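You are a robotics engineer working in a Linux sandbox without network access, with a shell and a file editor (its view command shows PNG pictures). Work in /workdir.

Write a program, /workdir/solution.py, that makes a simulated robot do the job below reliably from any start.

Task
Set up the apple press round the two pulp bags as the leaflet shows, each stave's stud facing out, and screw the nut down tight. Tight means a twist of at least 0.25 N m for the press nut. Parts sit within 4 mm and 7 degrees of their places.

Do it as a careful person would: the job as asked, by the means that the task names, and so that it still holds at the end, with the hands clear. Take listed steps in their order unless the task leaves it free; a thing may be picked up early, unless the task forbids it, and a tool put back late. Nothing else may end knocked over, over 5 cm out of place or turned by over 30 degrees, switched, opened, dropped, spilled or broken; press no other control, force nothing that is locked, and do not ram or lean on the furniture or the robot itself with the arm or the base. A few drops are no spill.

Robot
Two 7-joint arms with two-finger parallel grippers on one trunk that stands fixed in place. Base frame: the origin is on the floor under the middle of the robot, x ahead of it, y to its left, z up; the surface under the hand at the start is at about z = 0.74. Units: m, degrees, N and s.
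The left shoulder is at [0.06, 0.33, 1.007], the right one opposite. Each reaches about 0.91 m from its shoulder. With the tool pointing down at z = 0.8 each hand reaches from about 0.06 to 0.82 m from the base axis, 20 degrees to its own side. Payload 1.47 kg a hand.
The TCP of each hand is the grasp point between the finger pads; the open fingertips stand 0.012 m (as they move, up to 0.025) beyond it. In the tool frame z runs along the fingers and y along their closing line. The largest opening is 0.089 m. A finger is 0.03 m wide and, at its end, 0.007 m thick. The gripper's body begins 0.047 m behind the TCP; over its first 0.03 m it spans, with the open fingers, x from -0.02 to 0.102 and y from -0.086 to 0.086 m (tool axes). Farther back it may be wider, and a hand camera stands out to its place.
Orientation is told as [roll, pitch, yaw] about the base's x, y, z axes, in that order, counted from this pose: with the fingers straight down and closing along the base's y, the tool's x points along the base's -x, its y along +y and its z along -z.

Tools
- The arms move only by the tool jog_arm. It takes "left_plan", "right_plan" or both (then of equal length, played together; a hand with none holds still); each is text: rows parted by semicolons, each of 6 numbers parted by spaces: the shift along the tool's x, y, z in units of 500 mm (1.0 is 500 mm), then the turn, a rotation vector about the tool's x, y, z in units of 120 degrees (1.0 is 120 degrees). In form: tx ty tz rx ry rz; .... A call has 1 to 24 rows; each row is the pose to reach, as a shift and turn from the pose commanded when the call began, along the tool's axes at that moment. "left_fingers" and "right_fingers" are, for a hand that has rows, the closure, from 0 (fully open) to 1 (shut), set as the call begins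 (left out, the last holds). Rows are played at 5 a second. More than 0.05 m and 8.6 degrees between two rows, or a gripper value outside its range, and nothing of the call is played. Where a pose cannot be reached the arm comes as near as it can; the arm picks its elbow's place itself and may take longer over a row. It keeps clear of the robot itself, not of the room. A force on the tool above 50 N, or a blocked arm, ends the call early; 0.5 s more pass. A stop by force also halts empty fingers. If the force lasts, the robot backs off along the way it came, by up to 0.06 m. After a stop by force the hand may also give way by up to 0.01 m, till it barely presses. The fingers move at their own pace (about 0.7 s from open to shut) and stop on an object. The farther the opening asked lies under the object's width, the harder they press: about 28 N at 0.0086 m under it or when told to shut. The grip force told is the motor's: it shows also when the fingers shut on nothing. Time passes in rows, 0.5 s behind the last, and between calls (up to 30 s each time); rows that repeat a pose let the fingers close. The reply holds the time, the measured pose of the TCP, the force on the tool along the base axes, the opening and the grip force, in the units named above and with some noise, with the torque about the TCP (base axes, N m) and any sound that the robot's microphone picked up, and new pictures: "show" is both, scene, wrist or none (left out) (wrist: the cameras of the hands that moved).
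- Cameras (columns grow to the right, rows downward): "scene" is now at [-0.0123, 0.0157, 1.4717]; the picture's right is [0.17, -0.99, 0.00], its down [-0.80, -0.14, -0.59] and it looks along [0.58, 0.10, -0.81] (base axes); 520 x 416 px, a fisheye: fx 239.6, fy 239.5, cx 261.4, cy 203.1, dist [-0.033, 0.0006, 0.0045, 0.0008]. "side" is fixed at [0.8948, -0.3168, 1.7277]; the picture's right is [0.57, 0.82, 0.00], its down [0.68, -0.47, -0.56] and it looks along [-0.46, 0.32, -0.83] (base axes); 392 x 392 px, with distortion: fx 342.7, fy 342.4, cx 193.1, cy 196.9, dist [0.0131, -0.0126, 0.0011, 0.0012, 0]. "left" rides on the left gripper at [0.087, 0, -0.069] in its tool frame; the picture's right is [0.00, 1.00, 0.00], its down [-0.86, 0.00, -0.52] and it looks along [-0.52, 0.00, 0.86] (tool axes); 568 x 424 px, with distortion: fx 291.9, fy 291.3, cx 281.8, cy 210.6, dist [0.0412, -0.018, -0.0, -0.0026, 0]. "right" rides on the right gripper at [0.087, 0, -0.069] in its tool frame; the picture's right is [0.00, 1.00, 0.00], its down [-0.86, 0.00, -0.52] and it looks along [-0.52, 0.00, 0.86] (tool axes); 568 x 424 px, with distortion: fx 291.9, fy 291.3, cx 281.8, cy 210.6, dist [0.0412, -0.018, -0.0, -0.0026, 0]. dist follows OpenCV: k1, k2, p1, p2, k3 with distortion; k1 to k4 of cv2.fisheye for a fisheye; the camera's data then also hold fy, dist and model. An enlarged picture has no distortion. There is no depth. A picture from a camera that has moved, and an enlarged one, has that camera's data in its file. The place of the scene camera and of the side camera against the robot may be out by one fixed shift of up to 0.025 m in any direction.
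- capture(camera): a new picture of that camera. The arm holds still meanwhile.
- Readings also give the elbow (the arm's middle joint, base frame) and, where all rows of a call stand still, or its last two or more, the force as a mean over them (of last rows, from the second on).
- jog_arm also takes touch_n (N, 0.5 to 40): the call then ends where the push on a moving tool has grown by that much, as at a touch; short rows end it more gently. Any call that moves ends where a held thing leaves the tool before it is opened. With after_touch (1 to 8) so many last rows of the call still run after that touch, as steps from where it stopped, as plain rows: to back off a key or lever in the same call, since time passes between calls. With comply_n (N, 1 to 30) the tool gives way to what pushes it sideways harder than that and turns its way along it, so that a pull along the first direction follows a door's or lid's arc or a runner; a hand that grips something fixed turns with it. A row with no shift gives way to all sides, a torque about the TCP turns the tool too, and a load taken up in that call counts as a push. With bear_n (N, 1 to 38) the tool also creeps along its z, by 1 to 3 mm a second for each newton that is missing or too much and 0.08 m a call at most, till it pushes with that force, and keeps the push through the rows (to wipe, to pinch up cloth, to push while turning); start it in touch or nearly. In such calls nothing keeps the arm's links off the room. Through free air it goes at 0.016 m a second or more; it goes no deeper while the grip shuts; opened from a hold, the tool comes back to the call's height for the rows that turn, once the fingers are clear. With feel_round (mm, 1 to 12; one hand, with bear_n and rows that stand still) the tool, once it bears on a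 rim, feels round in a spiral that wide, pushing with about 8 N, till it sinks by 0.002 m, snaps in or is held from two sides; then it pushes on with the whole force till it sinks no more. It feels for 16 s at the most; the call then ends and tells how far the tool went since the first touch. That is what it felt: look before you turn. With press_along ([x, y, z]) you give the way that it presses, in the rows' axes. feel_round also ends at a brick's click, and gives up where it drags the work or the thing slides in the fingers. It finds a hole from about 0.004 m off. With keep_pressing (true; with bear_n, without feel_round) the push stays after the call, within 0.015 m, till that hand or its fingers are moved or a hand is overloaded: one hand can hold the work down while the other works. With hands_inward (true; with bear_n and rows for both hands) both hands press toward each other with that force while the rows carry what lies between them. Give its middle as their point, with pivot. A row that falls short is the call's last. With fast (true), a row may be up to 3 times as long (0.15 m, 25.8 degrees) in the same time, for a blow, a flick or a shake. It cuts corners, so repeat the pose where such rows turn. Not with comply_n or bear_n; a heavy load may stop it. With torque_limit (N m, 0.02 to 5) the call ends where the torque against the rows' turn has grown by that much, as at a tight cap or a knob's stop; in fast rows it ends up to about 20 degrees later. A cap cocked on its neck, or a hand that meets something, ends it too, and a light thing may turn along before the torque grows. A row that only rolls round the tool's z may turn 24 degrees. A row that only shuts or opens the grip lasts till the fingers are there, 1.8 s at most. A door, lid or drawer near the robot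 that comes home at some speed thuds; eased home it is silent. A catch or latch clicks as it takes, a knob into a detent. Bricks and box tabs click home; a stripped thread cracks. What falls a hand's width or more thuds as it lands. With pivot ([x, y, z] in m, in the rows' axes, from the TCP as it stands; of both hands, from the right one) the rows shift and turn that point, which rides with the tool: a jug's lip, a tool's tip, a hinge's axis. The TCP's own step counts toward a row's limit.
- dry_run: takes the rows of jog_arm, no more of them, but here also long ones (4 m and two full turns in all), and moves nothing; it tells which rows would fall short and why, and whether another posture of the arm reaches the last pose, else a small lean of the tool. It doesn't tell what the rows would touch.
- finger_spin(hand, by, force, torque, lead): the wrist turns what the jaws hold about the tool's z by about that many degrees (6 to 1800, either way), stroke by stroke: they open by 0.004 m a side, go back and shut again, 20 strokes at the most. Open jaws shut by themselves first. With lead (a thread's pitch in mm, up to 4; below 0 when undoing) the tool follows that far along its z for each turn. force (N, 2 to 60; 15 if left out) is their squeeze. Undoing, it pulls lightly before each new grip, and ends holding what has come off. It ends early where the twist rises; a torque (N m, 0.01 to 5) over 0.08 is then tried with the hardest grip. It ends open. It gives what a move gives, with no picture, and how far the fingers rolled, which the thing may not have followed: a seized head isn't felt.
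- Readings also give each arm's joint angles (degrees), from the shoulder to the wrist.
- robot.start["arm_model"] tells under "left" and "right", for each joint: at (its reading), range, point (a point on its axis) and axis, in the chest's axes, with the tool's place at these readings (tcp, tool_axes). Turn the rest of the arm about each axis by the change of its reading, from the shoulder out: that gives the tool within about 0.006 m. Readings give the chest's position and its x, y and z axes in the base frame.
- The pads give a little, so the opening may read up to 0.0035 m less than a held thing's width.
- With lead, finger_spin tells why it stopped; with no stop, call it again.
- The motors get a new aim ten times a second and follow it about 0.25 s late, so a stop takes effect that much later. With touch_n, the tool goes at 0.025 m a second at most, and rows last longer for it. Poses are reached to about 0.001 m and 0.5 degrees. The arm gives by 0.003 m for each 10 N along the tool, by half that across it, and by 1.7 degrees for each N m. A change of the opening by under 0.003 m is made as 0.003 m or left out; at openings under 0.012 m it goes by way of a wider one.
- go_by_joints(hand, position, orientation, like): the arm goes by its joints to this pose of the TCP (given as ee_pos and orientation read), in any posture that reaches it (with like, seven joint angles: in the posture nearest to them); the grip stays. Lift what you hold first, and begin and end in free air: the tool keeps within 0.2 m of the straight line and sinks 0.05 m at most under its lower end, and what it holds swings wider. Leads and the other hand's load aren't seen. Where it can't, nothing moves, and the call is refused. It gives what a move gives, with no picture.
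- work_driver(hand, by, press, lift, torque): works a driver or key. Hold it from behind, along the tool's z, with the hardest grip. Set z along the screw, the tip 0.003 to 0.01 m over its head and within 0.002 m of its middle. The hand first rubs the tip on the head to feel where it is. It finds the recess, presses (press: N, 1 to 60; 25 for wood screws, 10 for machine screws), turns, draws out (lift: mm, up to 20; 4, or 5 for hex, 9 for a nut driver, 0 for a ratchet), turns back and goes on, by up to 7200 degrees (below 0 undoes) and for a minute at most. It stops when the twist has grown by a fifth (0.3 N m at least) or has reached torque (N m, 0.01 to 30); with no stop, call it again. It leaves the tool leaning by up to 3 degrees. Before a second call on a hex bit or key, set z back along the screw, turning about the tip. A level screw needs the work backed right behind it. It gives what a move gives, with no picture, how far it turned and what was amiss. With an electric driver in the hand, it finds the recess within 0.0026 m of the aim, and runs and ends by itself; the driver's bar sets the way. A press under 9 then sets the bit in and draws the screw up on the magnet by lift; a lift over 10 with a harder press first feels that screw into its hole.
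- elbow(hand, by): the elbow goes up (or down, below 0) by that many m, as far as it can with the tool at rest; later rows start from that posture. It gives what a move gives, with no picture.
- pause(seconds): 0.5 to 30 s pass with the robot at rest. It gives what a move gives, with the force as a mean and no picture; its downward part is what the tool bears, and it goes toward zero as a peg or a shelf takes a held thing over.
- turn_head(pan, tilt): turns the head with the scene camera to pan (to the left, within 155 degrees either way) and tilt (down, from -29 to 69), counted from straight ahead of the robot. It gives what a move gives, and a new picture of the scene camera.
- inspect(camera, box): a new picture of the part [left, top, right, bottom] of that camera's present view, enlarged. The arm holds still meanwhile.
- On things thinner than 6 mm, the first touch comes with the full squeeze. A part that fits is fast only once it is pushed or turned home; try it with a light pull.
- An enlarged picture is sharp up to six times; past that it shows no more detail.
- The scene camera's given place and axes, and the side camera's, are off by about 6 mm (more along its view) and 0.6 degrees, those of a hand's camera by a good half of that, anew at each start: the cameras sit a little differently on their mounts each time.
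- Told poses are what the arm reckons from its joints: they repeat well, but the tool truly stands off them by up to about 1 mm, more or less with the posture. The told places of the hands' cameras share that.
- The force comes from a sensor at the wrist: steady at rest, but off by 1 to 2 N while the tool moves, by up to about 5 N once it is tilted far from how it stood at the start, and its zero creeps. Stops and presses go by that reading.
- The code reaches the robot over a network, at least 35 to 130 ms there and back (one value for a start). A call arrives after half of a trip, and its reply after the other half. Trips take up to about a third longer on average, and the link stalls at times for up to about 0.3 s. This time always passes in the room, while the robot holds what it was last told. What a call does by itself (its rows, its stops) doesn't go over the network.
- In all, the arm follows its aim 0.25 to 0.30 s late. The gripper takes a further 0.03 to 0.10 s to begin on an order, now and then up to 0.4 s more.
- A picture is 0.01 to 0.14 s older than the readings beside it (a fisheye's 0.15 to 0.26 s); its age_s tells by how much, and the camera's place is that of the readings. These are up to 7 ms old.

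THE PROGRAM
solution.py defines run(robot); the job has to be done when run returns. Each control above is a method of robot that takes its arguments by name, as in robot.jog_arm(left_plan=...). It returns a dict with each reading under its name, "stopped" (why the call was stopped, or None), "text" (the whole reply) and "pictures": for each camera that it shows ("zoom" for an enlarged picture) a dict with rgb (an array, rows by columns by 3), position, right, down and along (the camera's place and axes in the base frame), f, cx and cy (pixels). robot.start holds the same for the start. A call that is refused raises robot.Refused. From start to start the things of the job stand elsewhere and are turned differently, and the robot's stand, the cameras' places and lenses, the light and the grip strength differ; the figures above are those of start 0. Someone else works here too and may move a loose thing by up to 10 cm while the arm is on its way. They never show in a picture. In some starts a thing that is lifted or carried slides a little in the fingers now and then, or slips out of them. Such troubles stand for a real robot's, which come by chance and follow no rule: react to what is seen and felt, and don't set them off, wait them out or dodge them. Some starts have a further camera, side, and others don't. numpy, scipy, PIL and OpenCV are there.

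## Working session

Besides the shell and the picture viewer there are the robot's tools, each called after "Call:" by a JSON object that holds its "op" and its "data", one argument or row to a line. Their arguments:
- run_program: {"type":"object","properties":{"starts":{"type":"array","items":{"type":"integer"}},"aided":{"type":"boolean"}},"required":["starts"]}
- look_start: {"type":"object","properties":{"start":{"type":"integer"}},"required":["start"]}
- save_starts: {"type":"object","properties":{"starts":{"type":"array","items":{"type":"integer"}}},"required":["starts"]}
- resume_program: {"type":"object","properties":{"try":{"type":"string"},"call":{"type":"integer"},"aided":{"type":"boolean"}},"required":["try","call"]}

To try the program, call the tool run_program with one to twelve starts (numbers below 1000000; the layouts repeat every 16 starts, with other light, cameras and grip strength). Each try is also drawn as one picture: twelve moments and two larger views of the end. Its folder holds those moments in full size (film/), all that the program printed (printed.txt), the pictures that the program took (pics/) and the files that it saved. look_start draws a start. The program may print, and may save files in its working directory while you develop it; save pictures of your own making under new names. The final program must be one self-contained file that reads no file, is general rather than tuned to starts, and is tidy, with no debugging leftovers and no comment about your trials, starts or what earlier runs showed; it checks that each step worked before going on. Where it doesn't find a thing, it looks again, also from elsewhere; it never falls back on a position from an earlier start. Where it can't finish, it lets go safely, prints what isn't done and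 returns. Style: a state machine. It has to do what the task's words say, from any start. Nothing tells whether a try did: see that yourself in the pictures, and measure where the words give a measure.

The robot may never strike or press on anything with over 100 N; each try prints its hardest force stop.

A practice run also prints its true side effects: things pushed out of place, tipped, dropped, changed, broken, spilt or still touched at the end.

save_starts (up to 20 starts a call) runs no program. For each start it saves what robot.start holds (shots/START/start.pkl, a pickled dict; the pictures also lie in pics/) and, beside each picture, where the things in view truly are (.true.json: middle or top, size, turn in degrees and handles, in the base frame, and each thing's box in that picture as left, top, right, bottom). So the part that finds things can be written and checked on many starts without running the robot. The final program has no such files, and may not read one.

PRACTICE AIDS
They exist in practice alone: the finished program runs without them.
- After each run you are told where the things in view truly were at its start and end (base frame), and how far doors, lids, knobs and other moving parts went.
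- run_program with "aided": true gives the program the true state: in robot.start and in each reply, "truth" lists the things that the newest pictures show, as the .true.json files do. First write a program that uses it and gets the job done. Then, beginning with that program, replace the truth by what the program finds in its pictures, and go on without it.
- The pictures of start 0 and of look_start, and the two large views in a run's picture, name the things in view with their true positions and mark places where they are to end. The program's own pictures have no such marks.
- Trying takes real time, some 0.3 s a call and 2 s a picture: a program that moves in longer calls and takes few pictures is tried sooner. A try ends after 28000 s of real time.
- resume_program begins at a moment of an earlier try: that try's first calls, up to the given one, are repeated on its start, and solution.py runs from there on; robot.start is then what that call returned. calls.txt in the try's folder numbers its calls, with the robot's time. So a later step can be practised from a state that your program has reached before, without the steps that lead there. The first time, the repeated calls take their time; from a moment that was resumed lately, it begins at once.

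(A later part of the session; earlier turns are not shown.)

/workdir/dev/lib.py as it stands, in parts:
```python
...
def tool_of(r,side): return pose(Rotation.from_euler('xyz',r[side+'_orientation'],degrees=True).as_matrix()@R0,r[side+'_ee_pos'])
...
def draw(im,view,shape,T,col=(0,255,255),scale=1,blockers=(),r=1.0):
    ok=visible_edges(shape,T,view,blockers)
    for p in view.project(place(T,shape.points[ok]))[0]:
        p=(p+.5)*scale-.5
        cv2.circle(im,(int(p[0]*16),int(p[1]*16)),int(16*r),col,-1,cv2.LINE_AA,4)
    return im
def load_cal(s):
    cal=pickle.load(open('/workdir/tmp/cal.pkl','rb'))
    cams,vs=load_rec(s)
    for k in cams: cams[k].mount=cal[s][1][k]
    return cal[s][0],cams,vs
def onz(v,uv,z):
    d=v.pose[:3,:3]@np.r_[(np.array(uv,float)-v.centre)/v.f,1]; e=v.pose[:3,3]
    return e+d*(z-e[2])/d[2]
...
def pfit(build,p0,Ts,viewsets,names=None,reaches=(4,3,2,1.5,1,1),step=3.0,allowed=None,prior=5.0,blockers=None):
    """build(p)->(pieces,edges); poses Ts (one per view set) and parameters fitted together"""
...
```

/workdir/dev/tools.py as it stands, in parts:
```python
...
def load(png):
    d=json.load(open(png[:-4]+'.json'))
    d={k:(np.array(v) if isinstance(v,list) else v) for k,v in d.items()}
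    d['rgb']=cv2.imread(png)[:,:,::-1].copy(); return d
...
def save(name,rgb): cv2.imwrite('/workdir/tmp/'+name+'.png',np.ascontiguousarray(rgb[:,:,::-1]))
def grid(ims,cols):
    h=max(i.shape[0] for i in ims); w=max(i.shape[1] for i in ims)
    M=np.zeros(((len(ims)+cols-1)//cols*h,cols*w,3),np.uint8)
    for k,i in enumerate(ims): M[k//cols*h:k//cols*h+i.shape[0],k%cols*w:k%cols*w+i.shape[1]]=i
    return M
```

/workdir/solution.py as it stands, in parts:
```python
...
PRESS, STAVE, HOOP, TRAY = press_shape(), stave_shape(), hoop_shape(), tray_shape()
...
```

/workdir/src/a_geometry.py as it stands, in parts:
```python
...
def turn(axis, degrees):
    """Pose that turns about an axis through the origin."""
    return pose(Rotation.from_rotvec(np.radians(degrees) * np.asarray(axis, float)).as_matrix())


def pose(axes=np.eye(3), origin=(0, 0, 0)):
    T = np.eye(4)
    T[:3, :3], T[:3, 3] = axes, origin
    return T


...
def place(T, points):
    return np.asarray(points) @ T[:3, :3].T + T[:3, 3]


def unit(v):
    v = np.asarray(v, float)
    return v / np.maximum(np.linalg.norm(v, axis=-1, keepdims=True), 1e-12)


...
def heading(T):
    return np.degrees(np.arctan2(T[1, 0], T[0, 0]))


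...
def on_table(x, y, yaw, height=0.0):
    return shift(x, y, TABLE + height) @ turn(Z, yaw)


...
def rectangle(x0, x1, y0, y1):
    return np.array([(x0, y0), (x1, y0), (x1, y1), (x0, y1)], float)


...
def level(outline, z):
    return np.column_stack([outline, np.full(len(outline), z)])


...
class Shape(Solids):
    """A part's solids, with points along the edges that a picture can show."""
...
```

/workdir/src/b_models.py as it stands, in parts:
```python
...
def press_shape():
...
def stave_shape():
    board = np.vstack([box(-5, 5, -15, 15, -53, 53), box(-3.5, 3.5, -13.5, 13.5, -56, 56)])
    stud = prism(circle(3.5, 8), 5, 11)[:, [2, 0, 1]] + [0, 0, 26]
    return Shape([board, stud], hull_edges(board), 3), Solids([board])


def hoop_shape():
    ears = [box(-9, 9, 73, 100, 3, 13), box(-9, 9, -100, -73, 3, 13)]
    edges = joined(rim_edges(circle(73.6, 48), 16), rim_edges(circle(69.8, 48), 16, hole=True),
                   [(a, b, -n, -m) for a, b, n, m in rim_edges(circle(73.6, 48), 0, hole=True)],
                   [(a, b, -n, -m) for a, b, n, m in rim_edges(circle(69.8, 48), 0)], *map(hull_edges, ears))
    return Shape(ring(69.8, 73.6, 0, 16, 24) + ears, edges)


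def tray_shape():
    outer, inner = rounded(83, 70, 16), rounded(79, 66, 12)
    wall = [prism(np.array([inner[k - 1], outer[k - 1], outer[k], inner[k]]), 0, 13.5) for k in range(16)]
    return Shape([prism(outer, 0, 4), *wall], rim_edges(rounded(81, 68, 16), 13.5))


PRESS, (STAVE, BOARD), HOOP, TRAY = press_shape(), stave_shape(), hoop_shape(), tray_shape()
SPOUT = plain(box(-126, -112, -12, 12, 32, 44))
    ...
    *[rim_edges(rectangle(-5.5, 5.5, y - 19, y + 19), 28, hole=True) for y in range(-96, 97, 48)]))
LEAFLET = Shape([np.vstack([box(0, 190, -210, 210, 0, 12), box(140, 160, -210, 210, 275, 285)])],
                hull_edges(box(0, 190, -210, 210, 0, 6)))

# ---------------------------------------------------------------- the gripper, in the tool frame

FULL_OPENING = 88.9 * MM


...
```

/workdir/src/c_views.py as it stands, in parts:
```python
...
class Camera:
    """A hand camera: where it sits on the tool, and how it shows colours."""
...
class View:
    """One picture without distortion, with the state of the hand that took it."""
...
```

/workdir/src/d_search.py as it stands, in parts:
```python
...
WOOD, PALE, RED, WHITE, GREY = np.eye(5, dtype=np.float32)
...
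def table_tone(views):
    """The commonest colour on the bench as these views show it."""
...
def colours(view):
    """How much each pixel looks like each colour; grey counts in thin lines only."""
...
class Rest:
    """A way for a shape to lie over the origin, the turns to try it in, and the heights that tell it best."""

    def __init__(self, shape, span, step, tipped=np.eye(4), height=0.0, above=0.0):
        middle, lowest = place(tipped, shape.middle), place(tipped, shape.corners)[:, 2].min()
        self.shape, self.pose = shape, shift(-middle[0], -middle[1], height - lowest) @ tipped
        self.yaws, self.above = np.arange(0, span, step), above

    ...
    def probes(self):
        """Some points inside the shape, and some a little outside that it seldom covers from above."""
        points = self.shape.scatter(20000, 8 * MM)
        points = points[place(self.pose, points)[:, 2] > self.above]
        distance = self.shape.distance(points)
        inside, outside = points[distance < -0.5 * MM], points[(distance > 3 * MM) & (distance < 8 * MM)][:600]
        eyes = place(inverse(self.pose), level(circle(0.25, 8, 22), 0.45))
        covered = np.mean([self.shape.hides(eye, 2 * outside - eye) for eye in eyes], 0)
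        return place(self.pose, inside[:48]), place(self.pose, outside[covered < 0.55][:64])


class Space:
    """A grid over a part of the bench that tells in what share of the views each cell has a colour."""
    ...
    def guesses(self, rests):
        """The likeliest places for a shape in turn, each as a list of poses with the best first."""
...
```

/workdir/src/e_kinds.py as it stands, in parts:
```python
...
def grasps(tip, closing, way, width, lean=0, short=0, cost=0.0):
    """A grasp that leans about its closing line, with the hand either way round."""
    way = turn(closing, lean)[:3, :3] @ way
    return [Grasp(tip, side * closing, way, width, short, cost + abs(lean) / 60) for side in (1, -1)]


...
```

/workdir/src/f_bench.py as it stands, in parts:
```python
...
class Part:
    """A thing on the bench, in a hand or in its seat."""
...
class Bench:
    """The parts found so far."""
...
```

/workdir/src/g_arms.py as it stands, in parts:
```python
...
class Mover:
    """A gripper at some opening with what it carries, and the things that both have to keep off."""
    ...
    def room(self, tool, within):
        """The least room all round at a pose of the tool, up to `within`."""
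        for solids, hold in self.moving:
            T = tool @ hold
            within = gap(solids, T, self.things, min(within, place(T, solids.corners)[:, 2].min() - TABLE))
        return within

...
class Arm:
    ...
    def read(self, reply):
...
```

View /workdir/tmp/b.png

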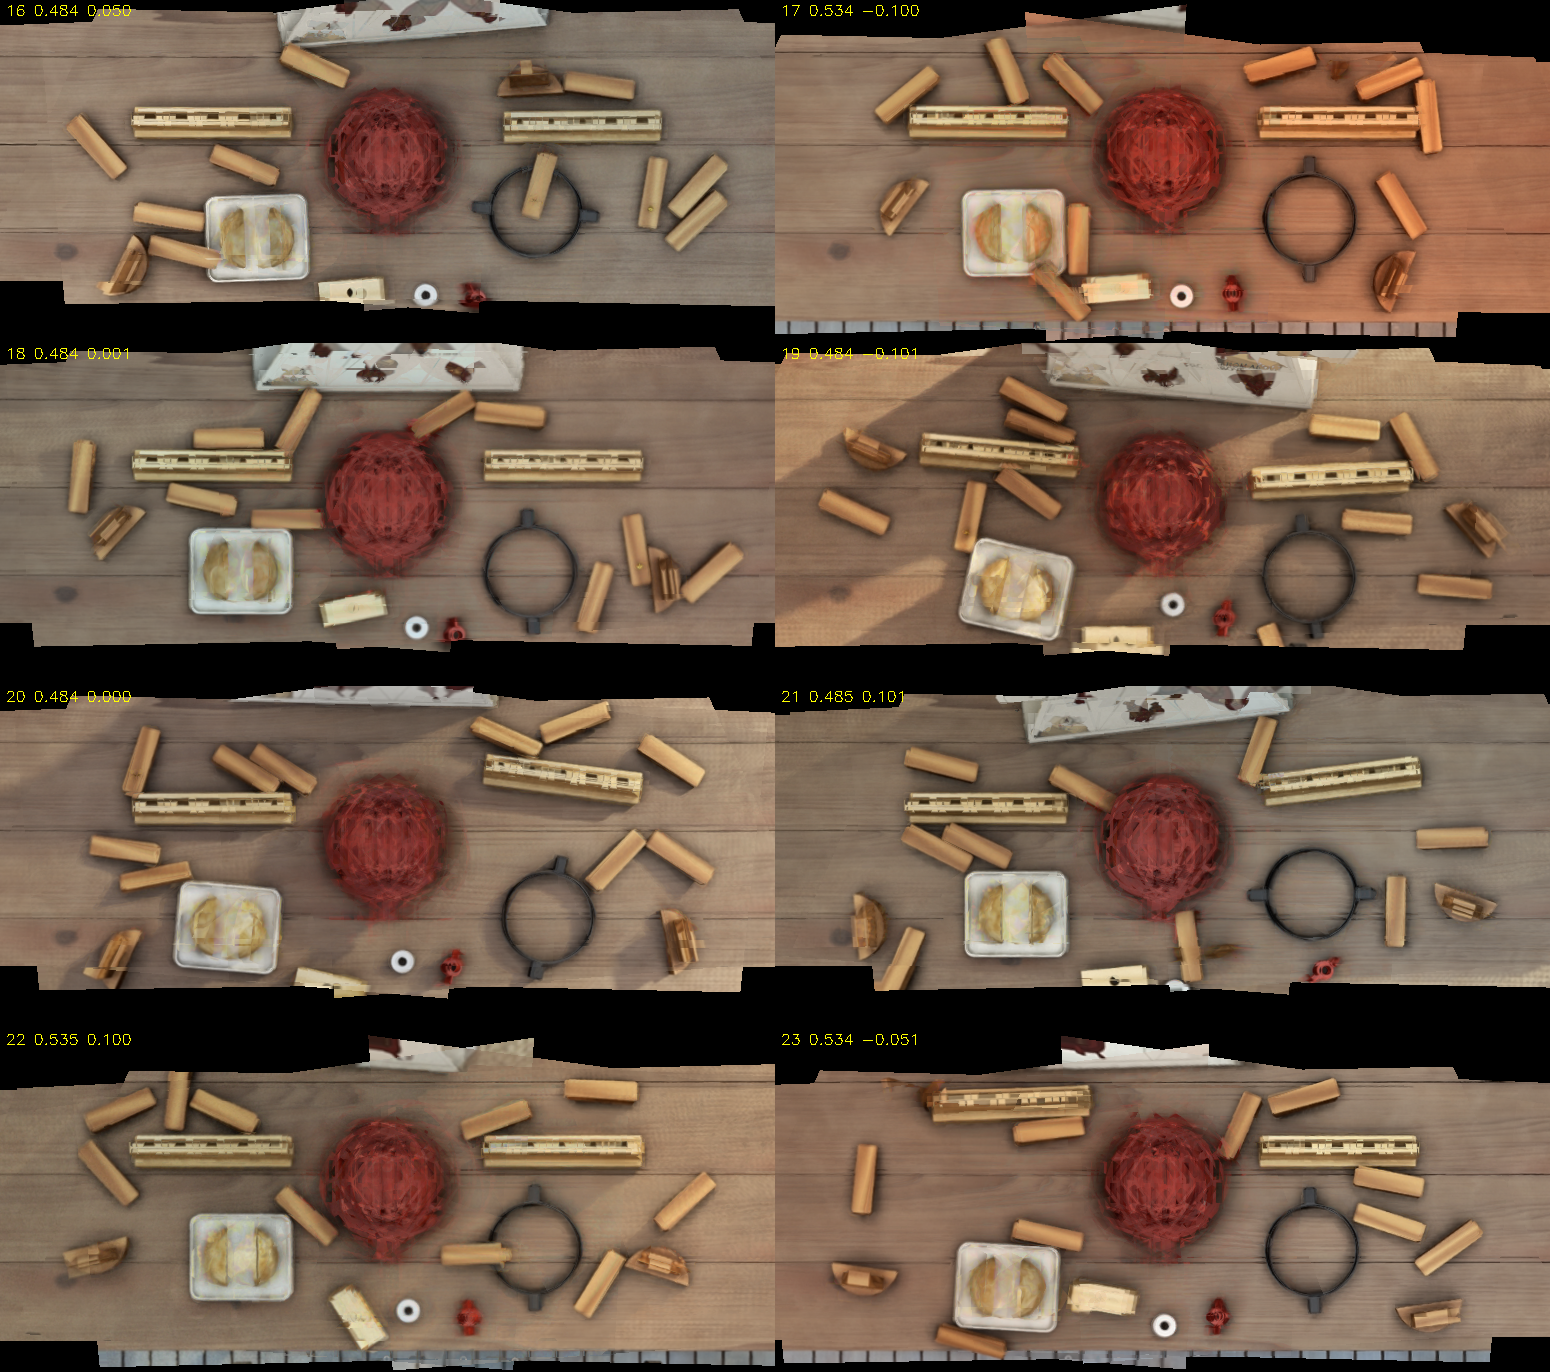

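View /workdir/tmp/a.png

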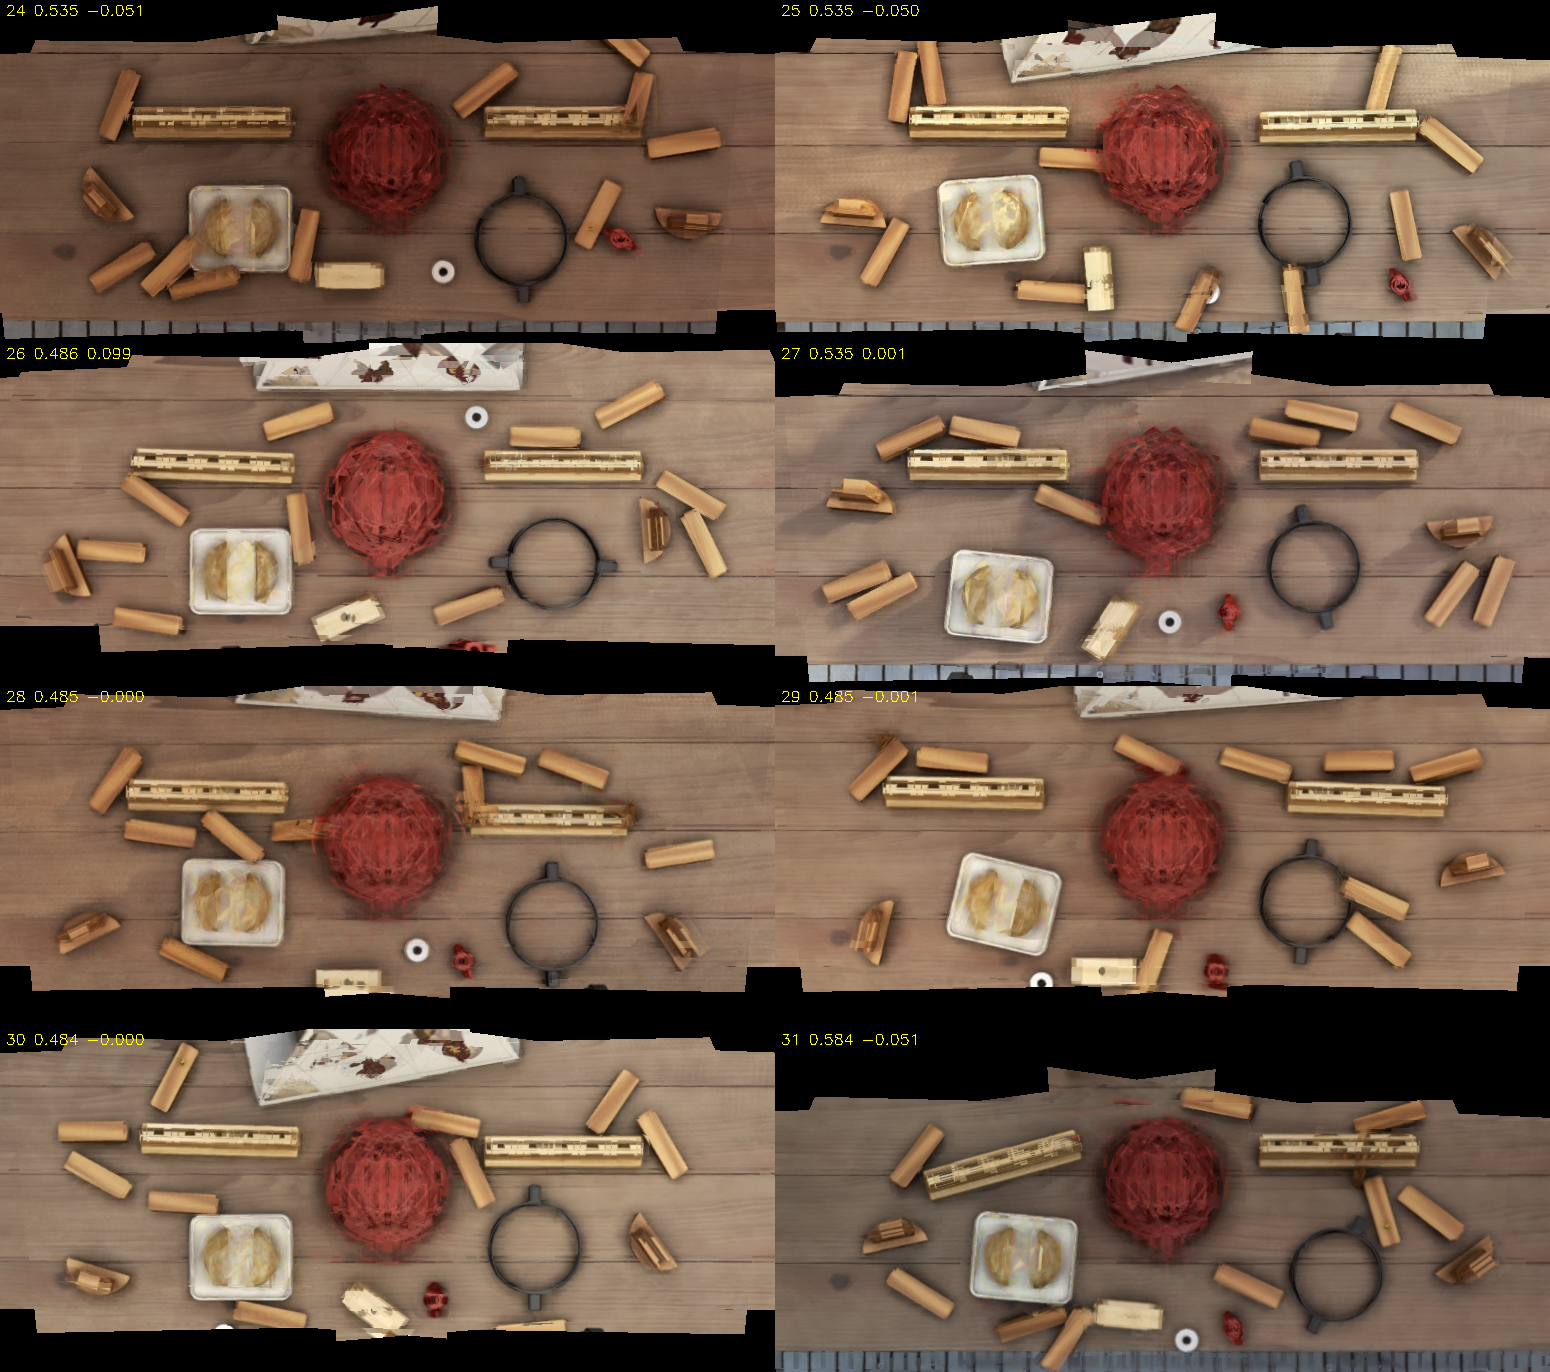

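```bash
cd /workdir; cat > tmp/l1.py <<'E'
import sys; sys.path.insert(0,'/workdir/dev')
from lib import *
P,cams,vs=load_cal(30); print([(v.side[0],v.tag) for v in vs])
ims=[v.rgb for v in vs if v.tag=='survey']
ims=[ims[i] for i in (1,2,6,7)]
for s in (0,14):
    st=pickle.load(open(f'shots/{s}/start.pkl','rb'))
    for k in ('left','right','side'):
        if k in st['pictures']: ims.append(st['pictures'][k]['rgb'])
save('a',grid(ims[:9],3))
E
python3 tmp/l1.py
```

```text
[('r', 'survey'), ('r', 'survey'), ('r', 'survey'), ('r', 'survey'), ('r', 'survey'), ('l', 'survey'), ('l', 'survey'), ('l', 'survey'), ('l', 'survey'), ('l', 'survey'), ('r', 'press'), ('r', 'press'), ('r', 'press'), ('l', 'press'), ('l', 'press'), ('l', 'press')]
```

```bash
cd /workdir; cat > tmp/r2.py <<'E'
import sys; sys.path.insert(0,'/workdir/dev')
from lib import *
P=on_table(0,0,0)
def body(k,i): return (k.shape,P@k.seats[i][0])
th=[(PRESS,P),body(BAGS,0),body(BAGS,1)]+[body(STAVES,i) for i in range(1,10)]
seat=P@STAVES.seats[0][0]
for lean in (16,21,28,36):
  for depth in (11,14,18):
    out=[]
    for aside in (0,2,4,6,8,10):
        g=grasps((0,aside,56-depth),X,-Z,10,lean)[0]
        out.append('/'.join('%.1f'%(1000*min(Mover(w,th).room(seat@g.pose@f,.02) for f in (np.eye(4),turn(Z,180)))) for w in (.01,.02)))
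    print(lean,depth,out)
th+=[body(STAVES,0),body(HOOPS,0),body(PLATES,1)]
seat=P@PLATES.seats[0][0]
print('plate along')
for x in (16,19,22,25,30):
  for lean in (-12,0,12,24):
    out=[]
    for z in (20,26,30,33):
        g=grasps((x,0,z),Y,-Z,68,lean)[0]
        out.append('/'.join('%.1f'%(1000*Mover(.074,th).room(seat@g.pose@f,.02)) for f in (np.eye(4),turn(Z,180))))
    print(x,lean,out)
print('plate across')
for y in (0,10,16,22):
  for lean in (-35,-25,-15,0,15,25,35):
    out=[]
    for z in (22,28,33):
        g=grasps((30,y,z),X,-Z,22,lean)[0]
        out.append('/'.join('%.1f'%(1000*Mover(.028,th).room(seat@g.pose@f,.02)) for f in (np.eye(4),turn(Z,180))))
    print(y,lean,out)
E
python3 tmp/r2.py
```

```text
16 11 ['2.6/1.9', '1.2/0.4', '-0.6/-1.6', '-2.2/-3.4', '-3.3/-5.0', '-3.5/-5.3']
16 14 ['2.5/2.4', '1.2/0.4', '-0.6/-1.6', '-2.2/-3.4', '-3.3/-5.2', '-3.5/-5.7']
16 18 ['1.4/2.4', '1.2/0.4', '-0.6/-1.6', '-2.2/-3.4', '-3.3/-5.2', '-3.5/-6.5']
21 11 ['2.1/2.9', '3.9/3.9', '3.0/3.2', '1.3/1.8', '-0.3/0.1', '-1.5/-1.9']
21 14 ['1.0/2.9', '2.9/2.9', '3.0/2.9', '1.8/2.1', '0.5/0.1', '-1.3/-1.9']
21 18 ['-0.4/1.5', '1.4/2.9', '3.0/3.2', '1.8/2.1', '0.1/0.1', '-1.7/-1.9']
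28 11 ['0.1/1.9', '1.9/2.9', '3.3/3.2', '2.3/2.9', '0.6/2.3', '-1.2/1.2']
28 14 ['-1.3/1.5', '0.5/2.3', '2.2/2.9', '2.3/2.9', '0.8/2.4', '-1.0/1.2']
28 18 ['-2.1/0.5', '-1.4/1.5', '0.4/2.1', '2.1/2.9', '0.3/2.4', '-1.2/1.2']
36 11 ['-2.1/0.6', '-0.9/1.5', '0.8/2.5', '2.4/2.9', '1.4/2.4', '0.2/1.5']
36 14 ['-2.5/-0.5', '-2.1/0.6', '-1.0/1.5', '0.6/2.3', '1.0/2.9', '-0.2/1.9']
36 18 ['-4.1/-1.5', '-3.2/-1.0', '-2.1/0.1', '-1.7/1.1', '-0.1/1.6', '0.6/1.9']
plate along
16 -12 ['-8.6/-8.6', '-2.7/-2.7', '1.2/1.2', '4.1/4.1']
16 0 ['-6.0/-6.0', '-0.0/-0.0', '4.0/4.0', '5.9/5.9']
16 12 ['0.1/0.1', '2.2/2.2', '5.6/5.6', '5.9/5.9']
16 24 ['-0.7/-0.7', '1.1/1.1', '3.8/3.8', '5.5/5.5']
19 -12 ['-9.2/-9.2', '-3.4/-3.4', '0.5/0.5', '3.5/3.5']
19 0 ['-6.0/-6.0', '-0.0/-0.0', '3.3/3.3', '4.3/4.3']
19 12 ['-0.8/-0.8', '2.3/2.3', '3.1/3.1', '3.7/3.7']
19 24 ['-0.9/-0.9', '0.5/0.5', '2.1/2.1', '3.3/3.3']
22 -12 ['-9.9/-9.9', '-4.0/-4.0', '-0.1/-0.1', '2.9/2.9']
22 0 ['-6.0/-4.7', '-0.0/-0.0', '1.8/1.8', '2.7/2.7']
22 12 ['-0.9/-0.9', '0.8/0.8', '1.4/1.4', '1.8/1.8']
22 24 ['-2.1/-2.1', '-0.5/-0.5', '0.7/0.7', '1.6/1.6']
25 -12 ['-10.5/-10.1', '-4.6/-4.6', '-0.7/-0.7', '2.2/2.2']
25 0 ['-5.5/-1.9', '-1.0/-1.0', '0.2/0.2', '2.7/2.7']
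25 12 ['-2.3/-2.3', '-1.5/-1.5', '-1.1/-1.1', '0.2/0.2']
25 24 ['-4.6/-4.6', '-2.9/-2.9', '-1.3/-1.3', '-0.5/-0.5']
30 -12 ['-10.7/-10.0', '-5.5/-4.8', '-1.7/-1.5', '1.2/1.2']
30 0 ['-4.9/-4.9', '-4.3/-4.3', '-0.3/-0.3', '2.7/2.7']
30 12 ['-4.9/-4.9', '-4.9/-4.9', '-3.5/-3.5', '-0.5/-0.5']
30 24 ['-4.7/-4.7', '-4.6/-4.6', '-4.6/-4.6', '-3.6/-3.6']
plate across
0 -35 ['-4.8/-4.8', '-4.8/-4.8', '-4.8/-4.8']
0 -25 ['-4.6/-4.6', '-4.6/-4.6', '-4.6/-4.6']
0 -15 ['-4.8/-4.8', '-4.8/-4.8', '-4.8/-4.8']
0 0 ['-9.0/-9.0', '-9.0/-9.0', '-9.0/-9.0']
0 15 ['-4.8/-4.8', '-4.8/-4.8', '-4.8/-4.8']
0 25 ['-4.6/-4.6', '-4.6/-4.6', '-4.6/-4.6']
0 35 ['-4.8/-4.8', '-4.8/-4.8', '-4.8/-4.8']
10 -35 ['-3.1/-3.1', '-0.9/-0.9', '1.0/1.0']
10 -25 ['-1.7/-1.7', '-0.7/-0.7', '-0.7/-0.7']
10 -15 ['-2.7/-2.7', '-2.7/-2.7', '-2.7/-2.7']
10 0 ['-6.0/-6.0', '-6.0/-6.0', '-6.0/-6.0']
10 15 ['-8.8/-8.8', '-8.8/-8.8', '-8.7/-8.7']
10 25 ['-6.2/-6.2', '-6.2/-6.2', '-6.2/-6.2']
10 35 ['-4.6/-4.6', '-4.6/-4.6', '-4.6/-4.6']
16 -35 ['-4.9/-4.9', '-3.2/-3.2', '-1.5/-1.5']
16 -25 ['-4.8/-4.8', '-3.2/-3.2', '-1.8/-1.8']
16 -15 ['-3.5/-3.5', '-2.3/-2.3', '-1.6/-1.6']
16 0 ['-2.2/-2.2', '-2.2/-2.2', '0.0/-0.0']
16 15 ['-9.0/-9.0', '-8.9/-8.9', '-8.8/-8.8']
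16 25 ['-8.8/-8.8', '-8.7/-8.7', '-8.7/-8.7']
16 35 ['-6.2/-6.2', '-6.2/-6.2', '-6.2/-6.2']
22 -35 ['-4.9/-4.9', '-4.9/-4.9', '-4.9/-4.9']
22 -25 ['-5.0/-5.0', '-5.0/-5.0', '-5.0/-5.0']
22 -15 ['-4.5/-4.5', '-4.5/-4.5', '-2.7/-2.7']
22 0 ['-4.3/-4.3', '-3.8/-3.8', '1.2/1.2']
22 15 ['-8.8/-8.8', '-9.0/-9.0', '-8.5/-8.5']
22 25 ['-8.9/-8.9', '-8.5/-8.5', '-8.7/-8.7']
22 35 ['-8.0/-8.0', '-8.1/-8.1', '-8.1/-8.1']
```

View /workdir/tmp/a.png

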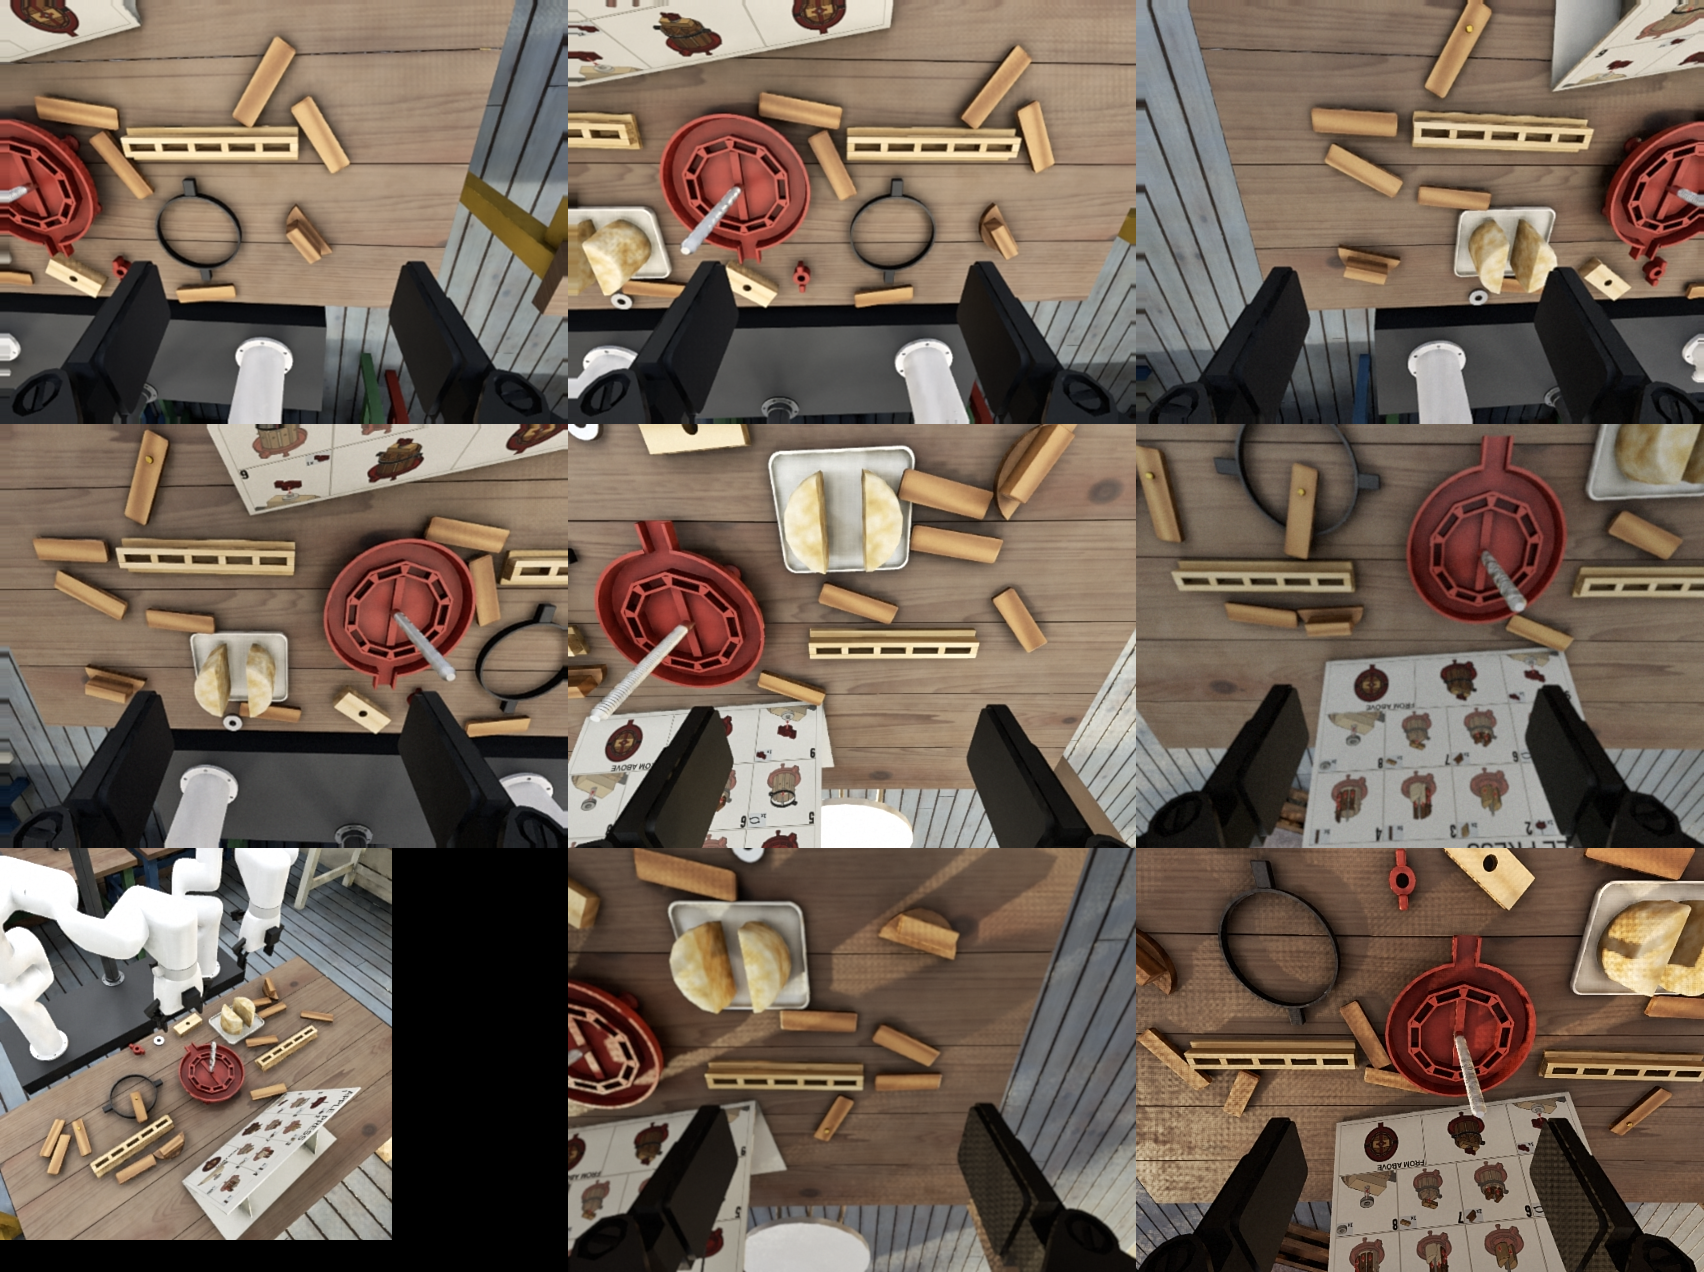

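```bash
cd /workdir; cat > tmp/l2.py <<'E'
import sys; sys.path.insert(0,'/workdir/dev')
from lib import *
def start_views(s):
    st=pickle.load(open(f'shots/{s}/start.pkl','rb')); out=[]
    for k in ('left','right'):
        T=tool_of(st,k); c=Camera(st['pictures'][k],T); out.append(View(st['pictures'][k],c,T,.0889))
    return out
def build(p):
    w,x0,z0,x1,z1=p
    c=np.array([(x0,-w,z0),(x0,w,z0),(x1,w,z1),(x1,-w,z1)])
    n=unit(np.cross(c[1]-c[0],c[3]-c[0])); n=n*np.sign(n[2])
    ed=[(a,b,n,unit((a+b)/2-c.mean(0))) for a,b in zip(c,np.roll(c,-1,0))]
    return [np.vstack([c,c+[3,0,-1]])],ed
P,cams,vs=load_cal(30); sv=[v for v in vs if v.tag=='survey']
v=sv[7]; a=onz(v,(246,513-424),.743); v=sv[2]; b=onz(v,(890-568,26),.743); print(a,b,np.linalg.norm(a-b))
T=on_table(*((a+b)/2)[:2],np.degrees(np.arctan2(-(a-b)[0],(a-b)[1])))
views=sv+start_views(14)
p,Ts,sh=pfit(build,[210,0,3,145,275],[T],[views],reaches=(15,12,9,6,4,3,2),prior=np.array([10,.01,3,20,20.]))
ims=[draw(v.rgb.copy(),v,sh,Ts[0]) for v in [views[i] for i in (1,2,6,7,10,11)]]
save('a',grid(ims,3))
E
python3 tmp/l2.py
```

```text
[0.615  0.2105 0.743 ] [ 0.6895 -0.21    0.743 ] 0.42713488584680215
{0: 210.99, 1: -0.0, 2: 4.61, 3: 151.88, 4: 271.31} doubt [ 0.24  0.01  0.25  9.95 17.4 ] q 0.82
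```

```bash
cd /workdir; python3 - <<'E'
import re
p='src/b_models.py'; s=open(p).read()
old=s[s.index("LEAFLET = Shape("):s.index("\n\n\n# ---------------------------------------------------------------- the gripper")]
s=s.replace(old,"LEAFLET = leaflet_shape()")
s=s.replace("PRESS, (STAVE, BOARD)",'''def leaflet_shape():
    """A sheet that leans back on its stand."""
    sheet = np.array([(0, -211, 4), (0, 211, 4), (152, 211, 275), (152, -211, 275)])
    edges = [(a, b, unit([-271, 0, 152]), unit((a + b) / 2 - sheet.mean(0)))
             for a, b in zip(sheet, np.roll(sheet, -1, 0))]
    return Shape([np.vstack([sheet, level(rectangle(0, 190, -211, 211), 0)])], edges, 8)


PRESS, (STAVE, BOARD)''')
s=s.replace("HOOP, TRAY = press_shape(), stave_shape(), hoop_shape(), tray_shape()","HOOP, TRAY = press_shape(), stave_shape(), hoop_shape(), tray_shape()")
open(p,'w').write(s)
p='src/d_search.py'; s=open(p).read()
s=s.replace("height=0.0, above=0.0):","height=0.0, above=0.0, below=1.0):")
s=s.replace("self.yaws, self.above = np.arange(0, span, step), above","self.yaws, self.above, self.below = np.arange(0, span, step), above, below")
s=s.replace("points = points[place(self.pose, points)[:, 2] > self.above]","heights = place(self.pose, points)[:, 2]\n        points = points[(heights > self.above) & (heights < self.below)]")
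open(p,'w').write(s)
E
grep -n "LEAFLET" src/*.py; cat > tmp/l3.py <<'E'
import sys; sys.path.insert(0,'/workdir/dev')
from lib import *
LEAFLETS.rests=[Rest(LEAFLET,360,5,below=.04)]
ins,out=LEAFLETS.rests[0].probes; print(len(ins),len(out),ins.min(0),ins.max(0),out.min(0),out.max(0))
ims=[]
for s in range(16,32):
    P,cams,vs=load_cal(s); sv=[v for v in vs if v.tag=='survey']
    for c in cams.values(): c.table_tone=table_tone([v for v in sv if v.camera is c])
    b=Bench(); b.parts.append(Part(BASES,P)); t=time.time(); m=P[:2,3]
    gs=Space(sv,m-[.34,.7],m+[.45,.7],WHITE,b.parts).guesses(LEAFLETS.rests)
    print(s,end=' ')
    for poses in itertools.islice(gs,3):
        f=b.fit(LEAFLETS,poses[:3],sv); print((poses[0][:2,3]-m).round(2),round(heading(poses[0])),(f.pose[:2,3]-m).round(2),'%.2f %.2f %d'%(f.quality,f.merit-f.quality,f.count),end=' | ')
    print('%.1f'%(time.time()-t))
    ims.append((colours(sv[2])@WHITE*255).astype(np.uint8)[::2,::2,None].repeat(3,2))
save('a',grid(ims,4))
E
python3 tmp/l3.py
```

```text
src/b_models.py:89:LEAFLET = leaflet_shape()
src/e_kinds.py:97:LEAFLETS = Kind('leaflet', LEAFLET, 1, WHITE, [Rest(LEAFLET, 360, 5)], 0.3)
src/e_kinds.py:117:KINDS = BASES, LEAFLETS, RACKS, BAGS, TRAYS, BRIDGES, HOOPS, WASHERS, NUTS, PLATES, STAVES
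48 64 [-0.0833 -0.2064  0.0013] [0.0901 0.2052 0.04  ] [-0.1025 -0.2188  0.    ] [0.1022 0.2162 0.0363]
16 [ 0.31 -0.02] -175 [ 0.3  -0.01] 0.20 0.18 89 | [-0.14  0.75] -75 [-0.14  0.75] 0.23 0.65 18 | [ 0.29 -0.01] -170 [ 0.3  -0.01] 0.21 0.09 65 | 0.5
17 [0.04 0.14] -155 [0.03 0.14] 0.18 0.21 284 | [-0.12  0.73] -80 [-0.12  0.73] 0.13 0.43 177 | [-0.14  0.76] -75 [-0.14  0.76] 0.12 0.44 168 | 0.5
18 [ 0.14 -0.01] -5 [0.14 0.  ] 0.19 0.09 538 | [0.14 0.01] -10 [ 0.14 -0.01] 0.19 0.08 545 | [ 0.14 -0.04] -5 [ 0.32 -0.04] 0.48 0.15 70 | 0.6
19 [ 0.13 -0.06] -5 [ 0.32 -0.07] 0.18 0.51 64 | [ 0.3  -0.03] 180 [ 0.29 -0.02] 0.20 0.00 46 | [ 0.12 -0.02] -15 [ 0.12 -0.02] 0.13 0.10 514 | 0.6
20 0.4
21 [ 0.15 -0.05] 5 [ 0.33 -0.02] 0.13 0.28 69 | [0.3  0.04] -170 [0.3  0.04] 0.19 0.09 97 | [ 0.13 -0.02] 20 [ 0.13 -0.02] 0.19 0.03 487 | 0.6
22 [-0.28  0.23] 40 [-0.28  0.23] 0.21 0.11 279 | [-0.26  0.2 ] 50 [-0.24  0.19] 0.20 0.09 264 | [-0.26  0.23] 40 [-0.26  0.23] 0.17 0.12 282 | 0.5
23 [-0.35  0.4 ] 10 [-0.34  0.4 ] 0.13 0.22 231 | [-0.35  0.46] 15 [-0.35  0.48] 0.19 0.20 153 | [-0.33  0.35] 25 [-0.32  0.35] 0.16 0.16 279 | 0.5
24 [-0.15  0.58] 105 [-0.15  0.59] 0.10 0.25 269 | [-0.15  0.75] -75 [-0.15  0.75] 0.13 0.49 124 | [-0.13  0.58] 105 [-0.12  0.59] 0.11 0.23 268 | 0.5
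25 [0.05 0.11] -30 [0.24 0.07] 0.23 0.00 84 | [0.25 0.07] -170 [0.05 0.04] 0.28 0.00 62 | [0.07 0.06] 5 [0.25 0.07] 0.22 0.06 85 | 0.5
26 [0.29 0.01] -170 [0.28 0.01] 0.16 0.12 75 | [ 0.13 -0.01] -5 [0.14 0.  ] 0.20 0.10 506 | [ 0.27 -0.01] -175 [0.26 0.01] 0.20 0.17 101 | 0.5
27 0.4
28 [0.3  0.04] -165 [0.3  0.04] 0.17 0.06 96 | [0.32 0.06] -160 [0.32 0.05] 0.20 0.14 79 | [0.17 0.  ] -10 [0.17 0.  ] 0.25 0.01 482 | 0.5
29 [-0.12  0.54] 100 [-0.18  0.71] 0.26 0.50 121 | [-0.11  0.58] 105 [-0.16  0.77] 0.15 0.75 27 | [-0.12  0.58] 105 [-0.17  0.76] 0.23 0.62 43 | 0.4
30 [0.31 0.03] 180 [0.31 0.03] 0.37 0.23 66 | [0.3  0.02] -175 [0.29 0.03] 0.30 0.17 99 | [ 0.13 -0.03] 5 [ 0.13 -0.03] 0.20 0.09 517 | 0.5
31 0.4
```

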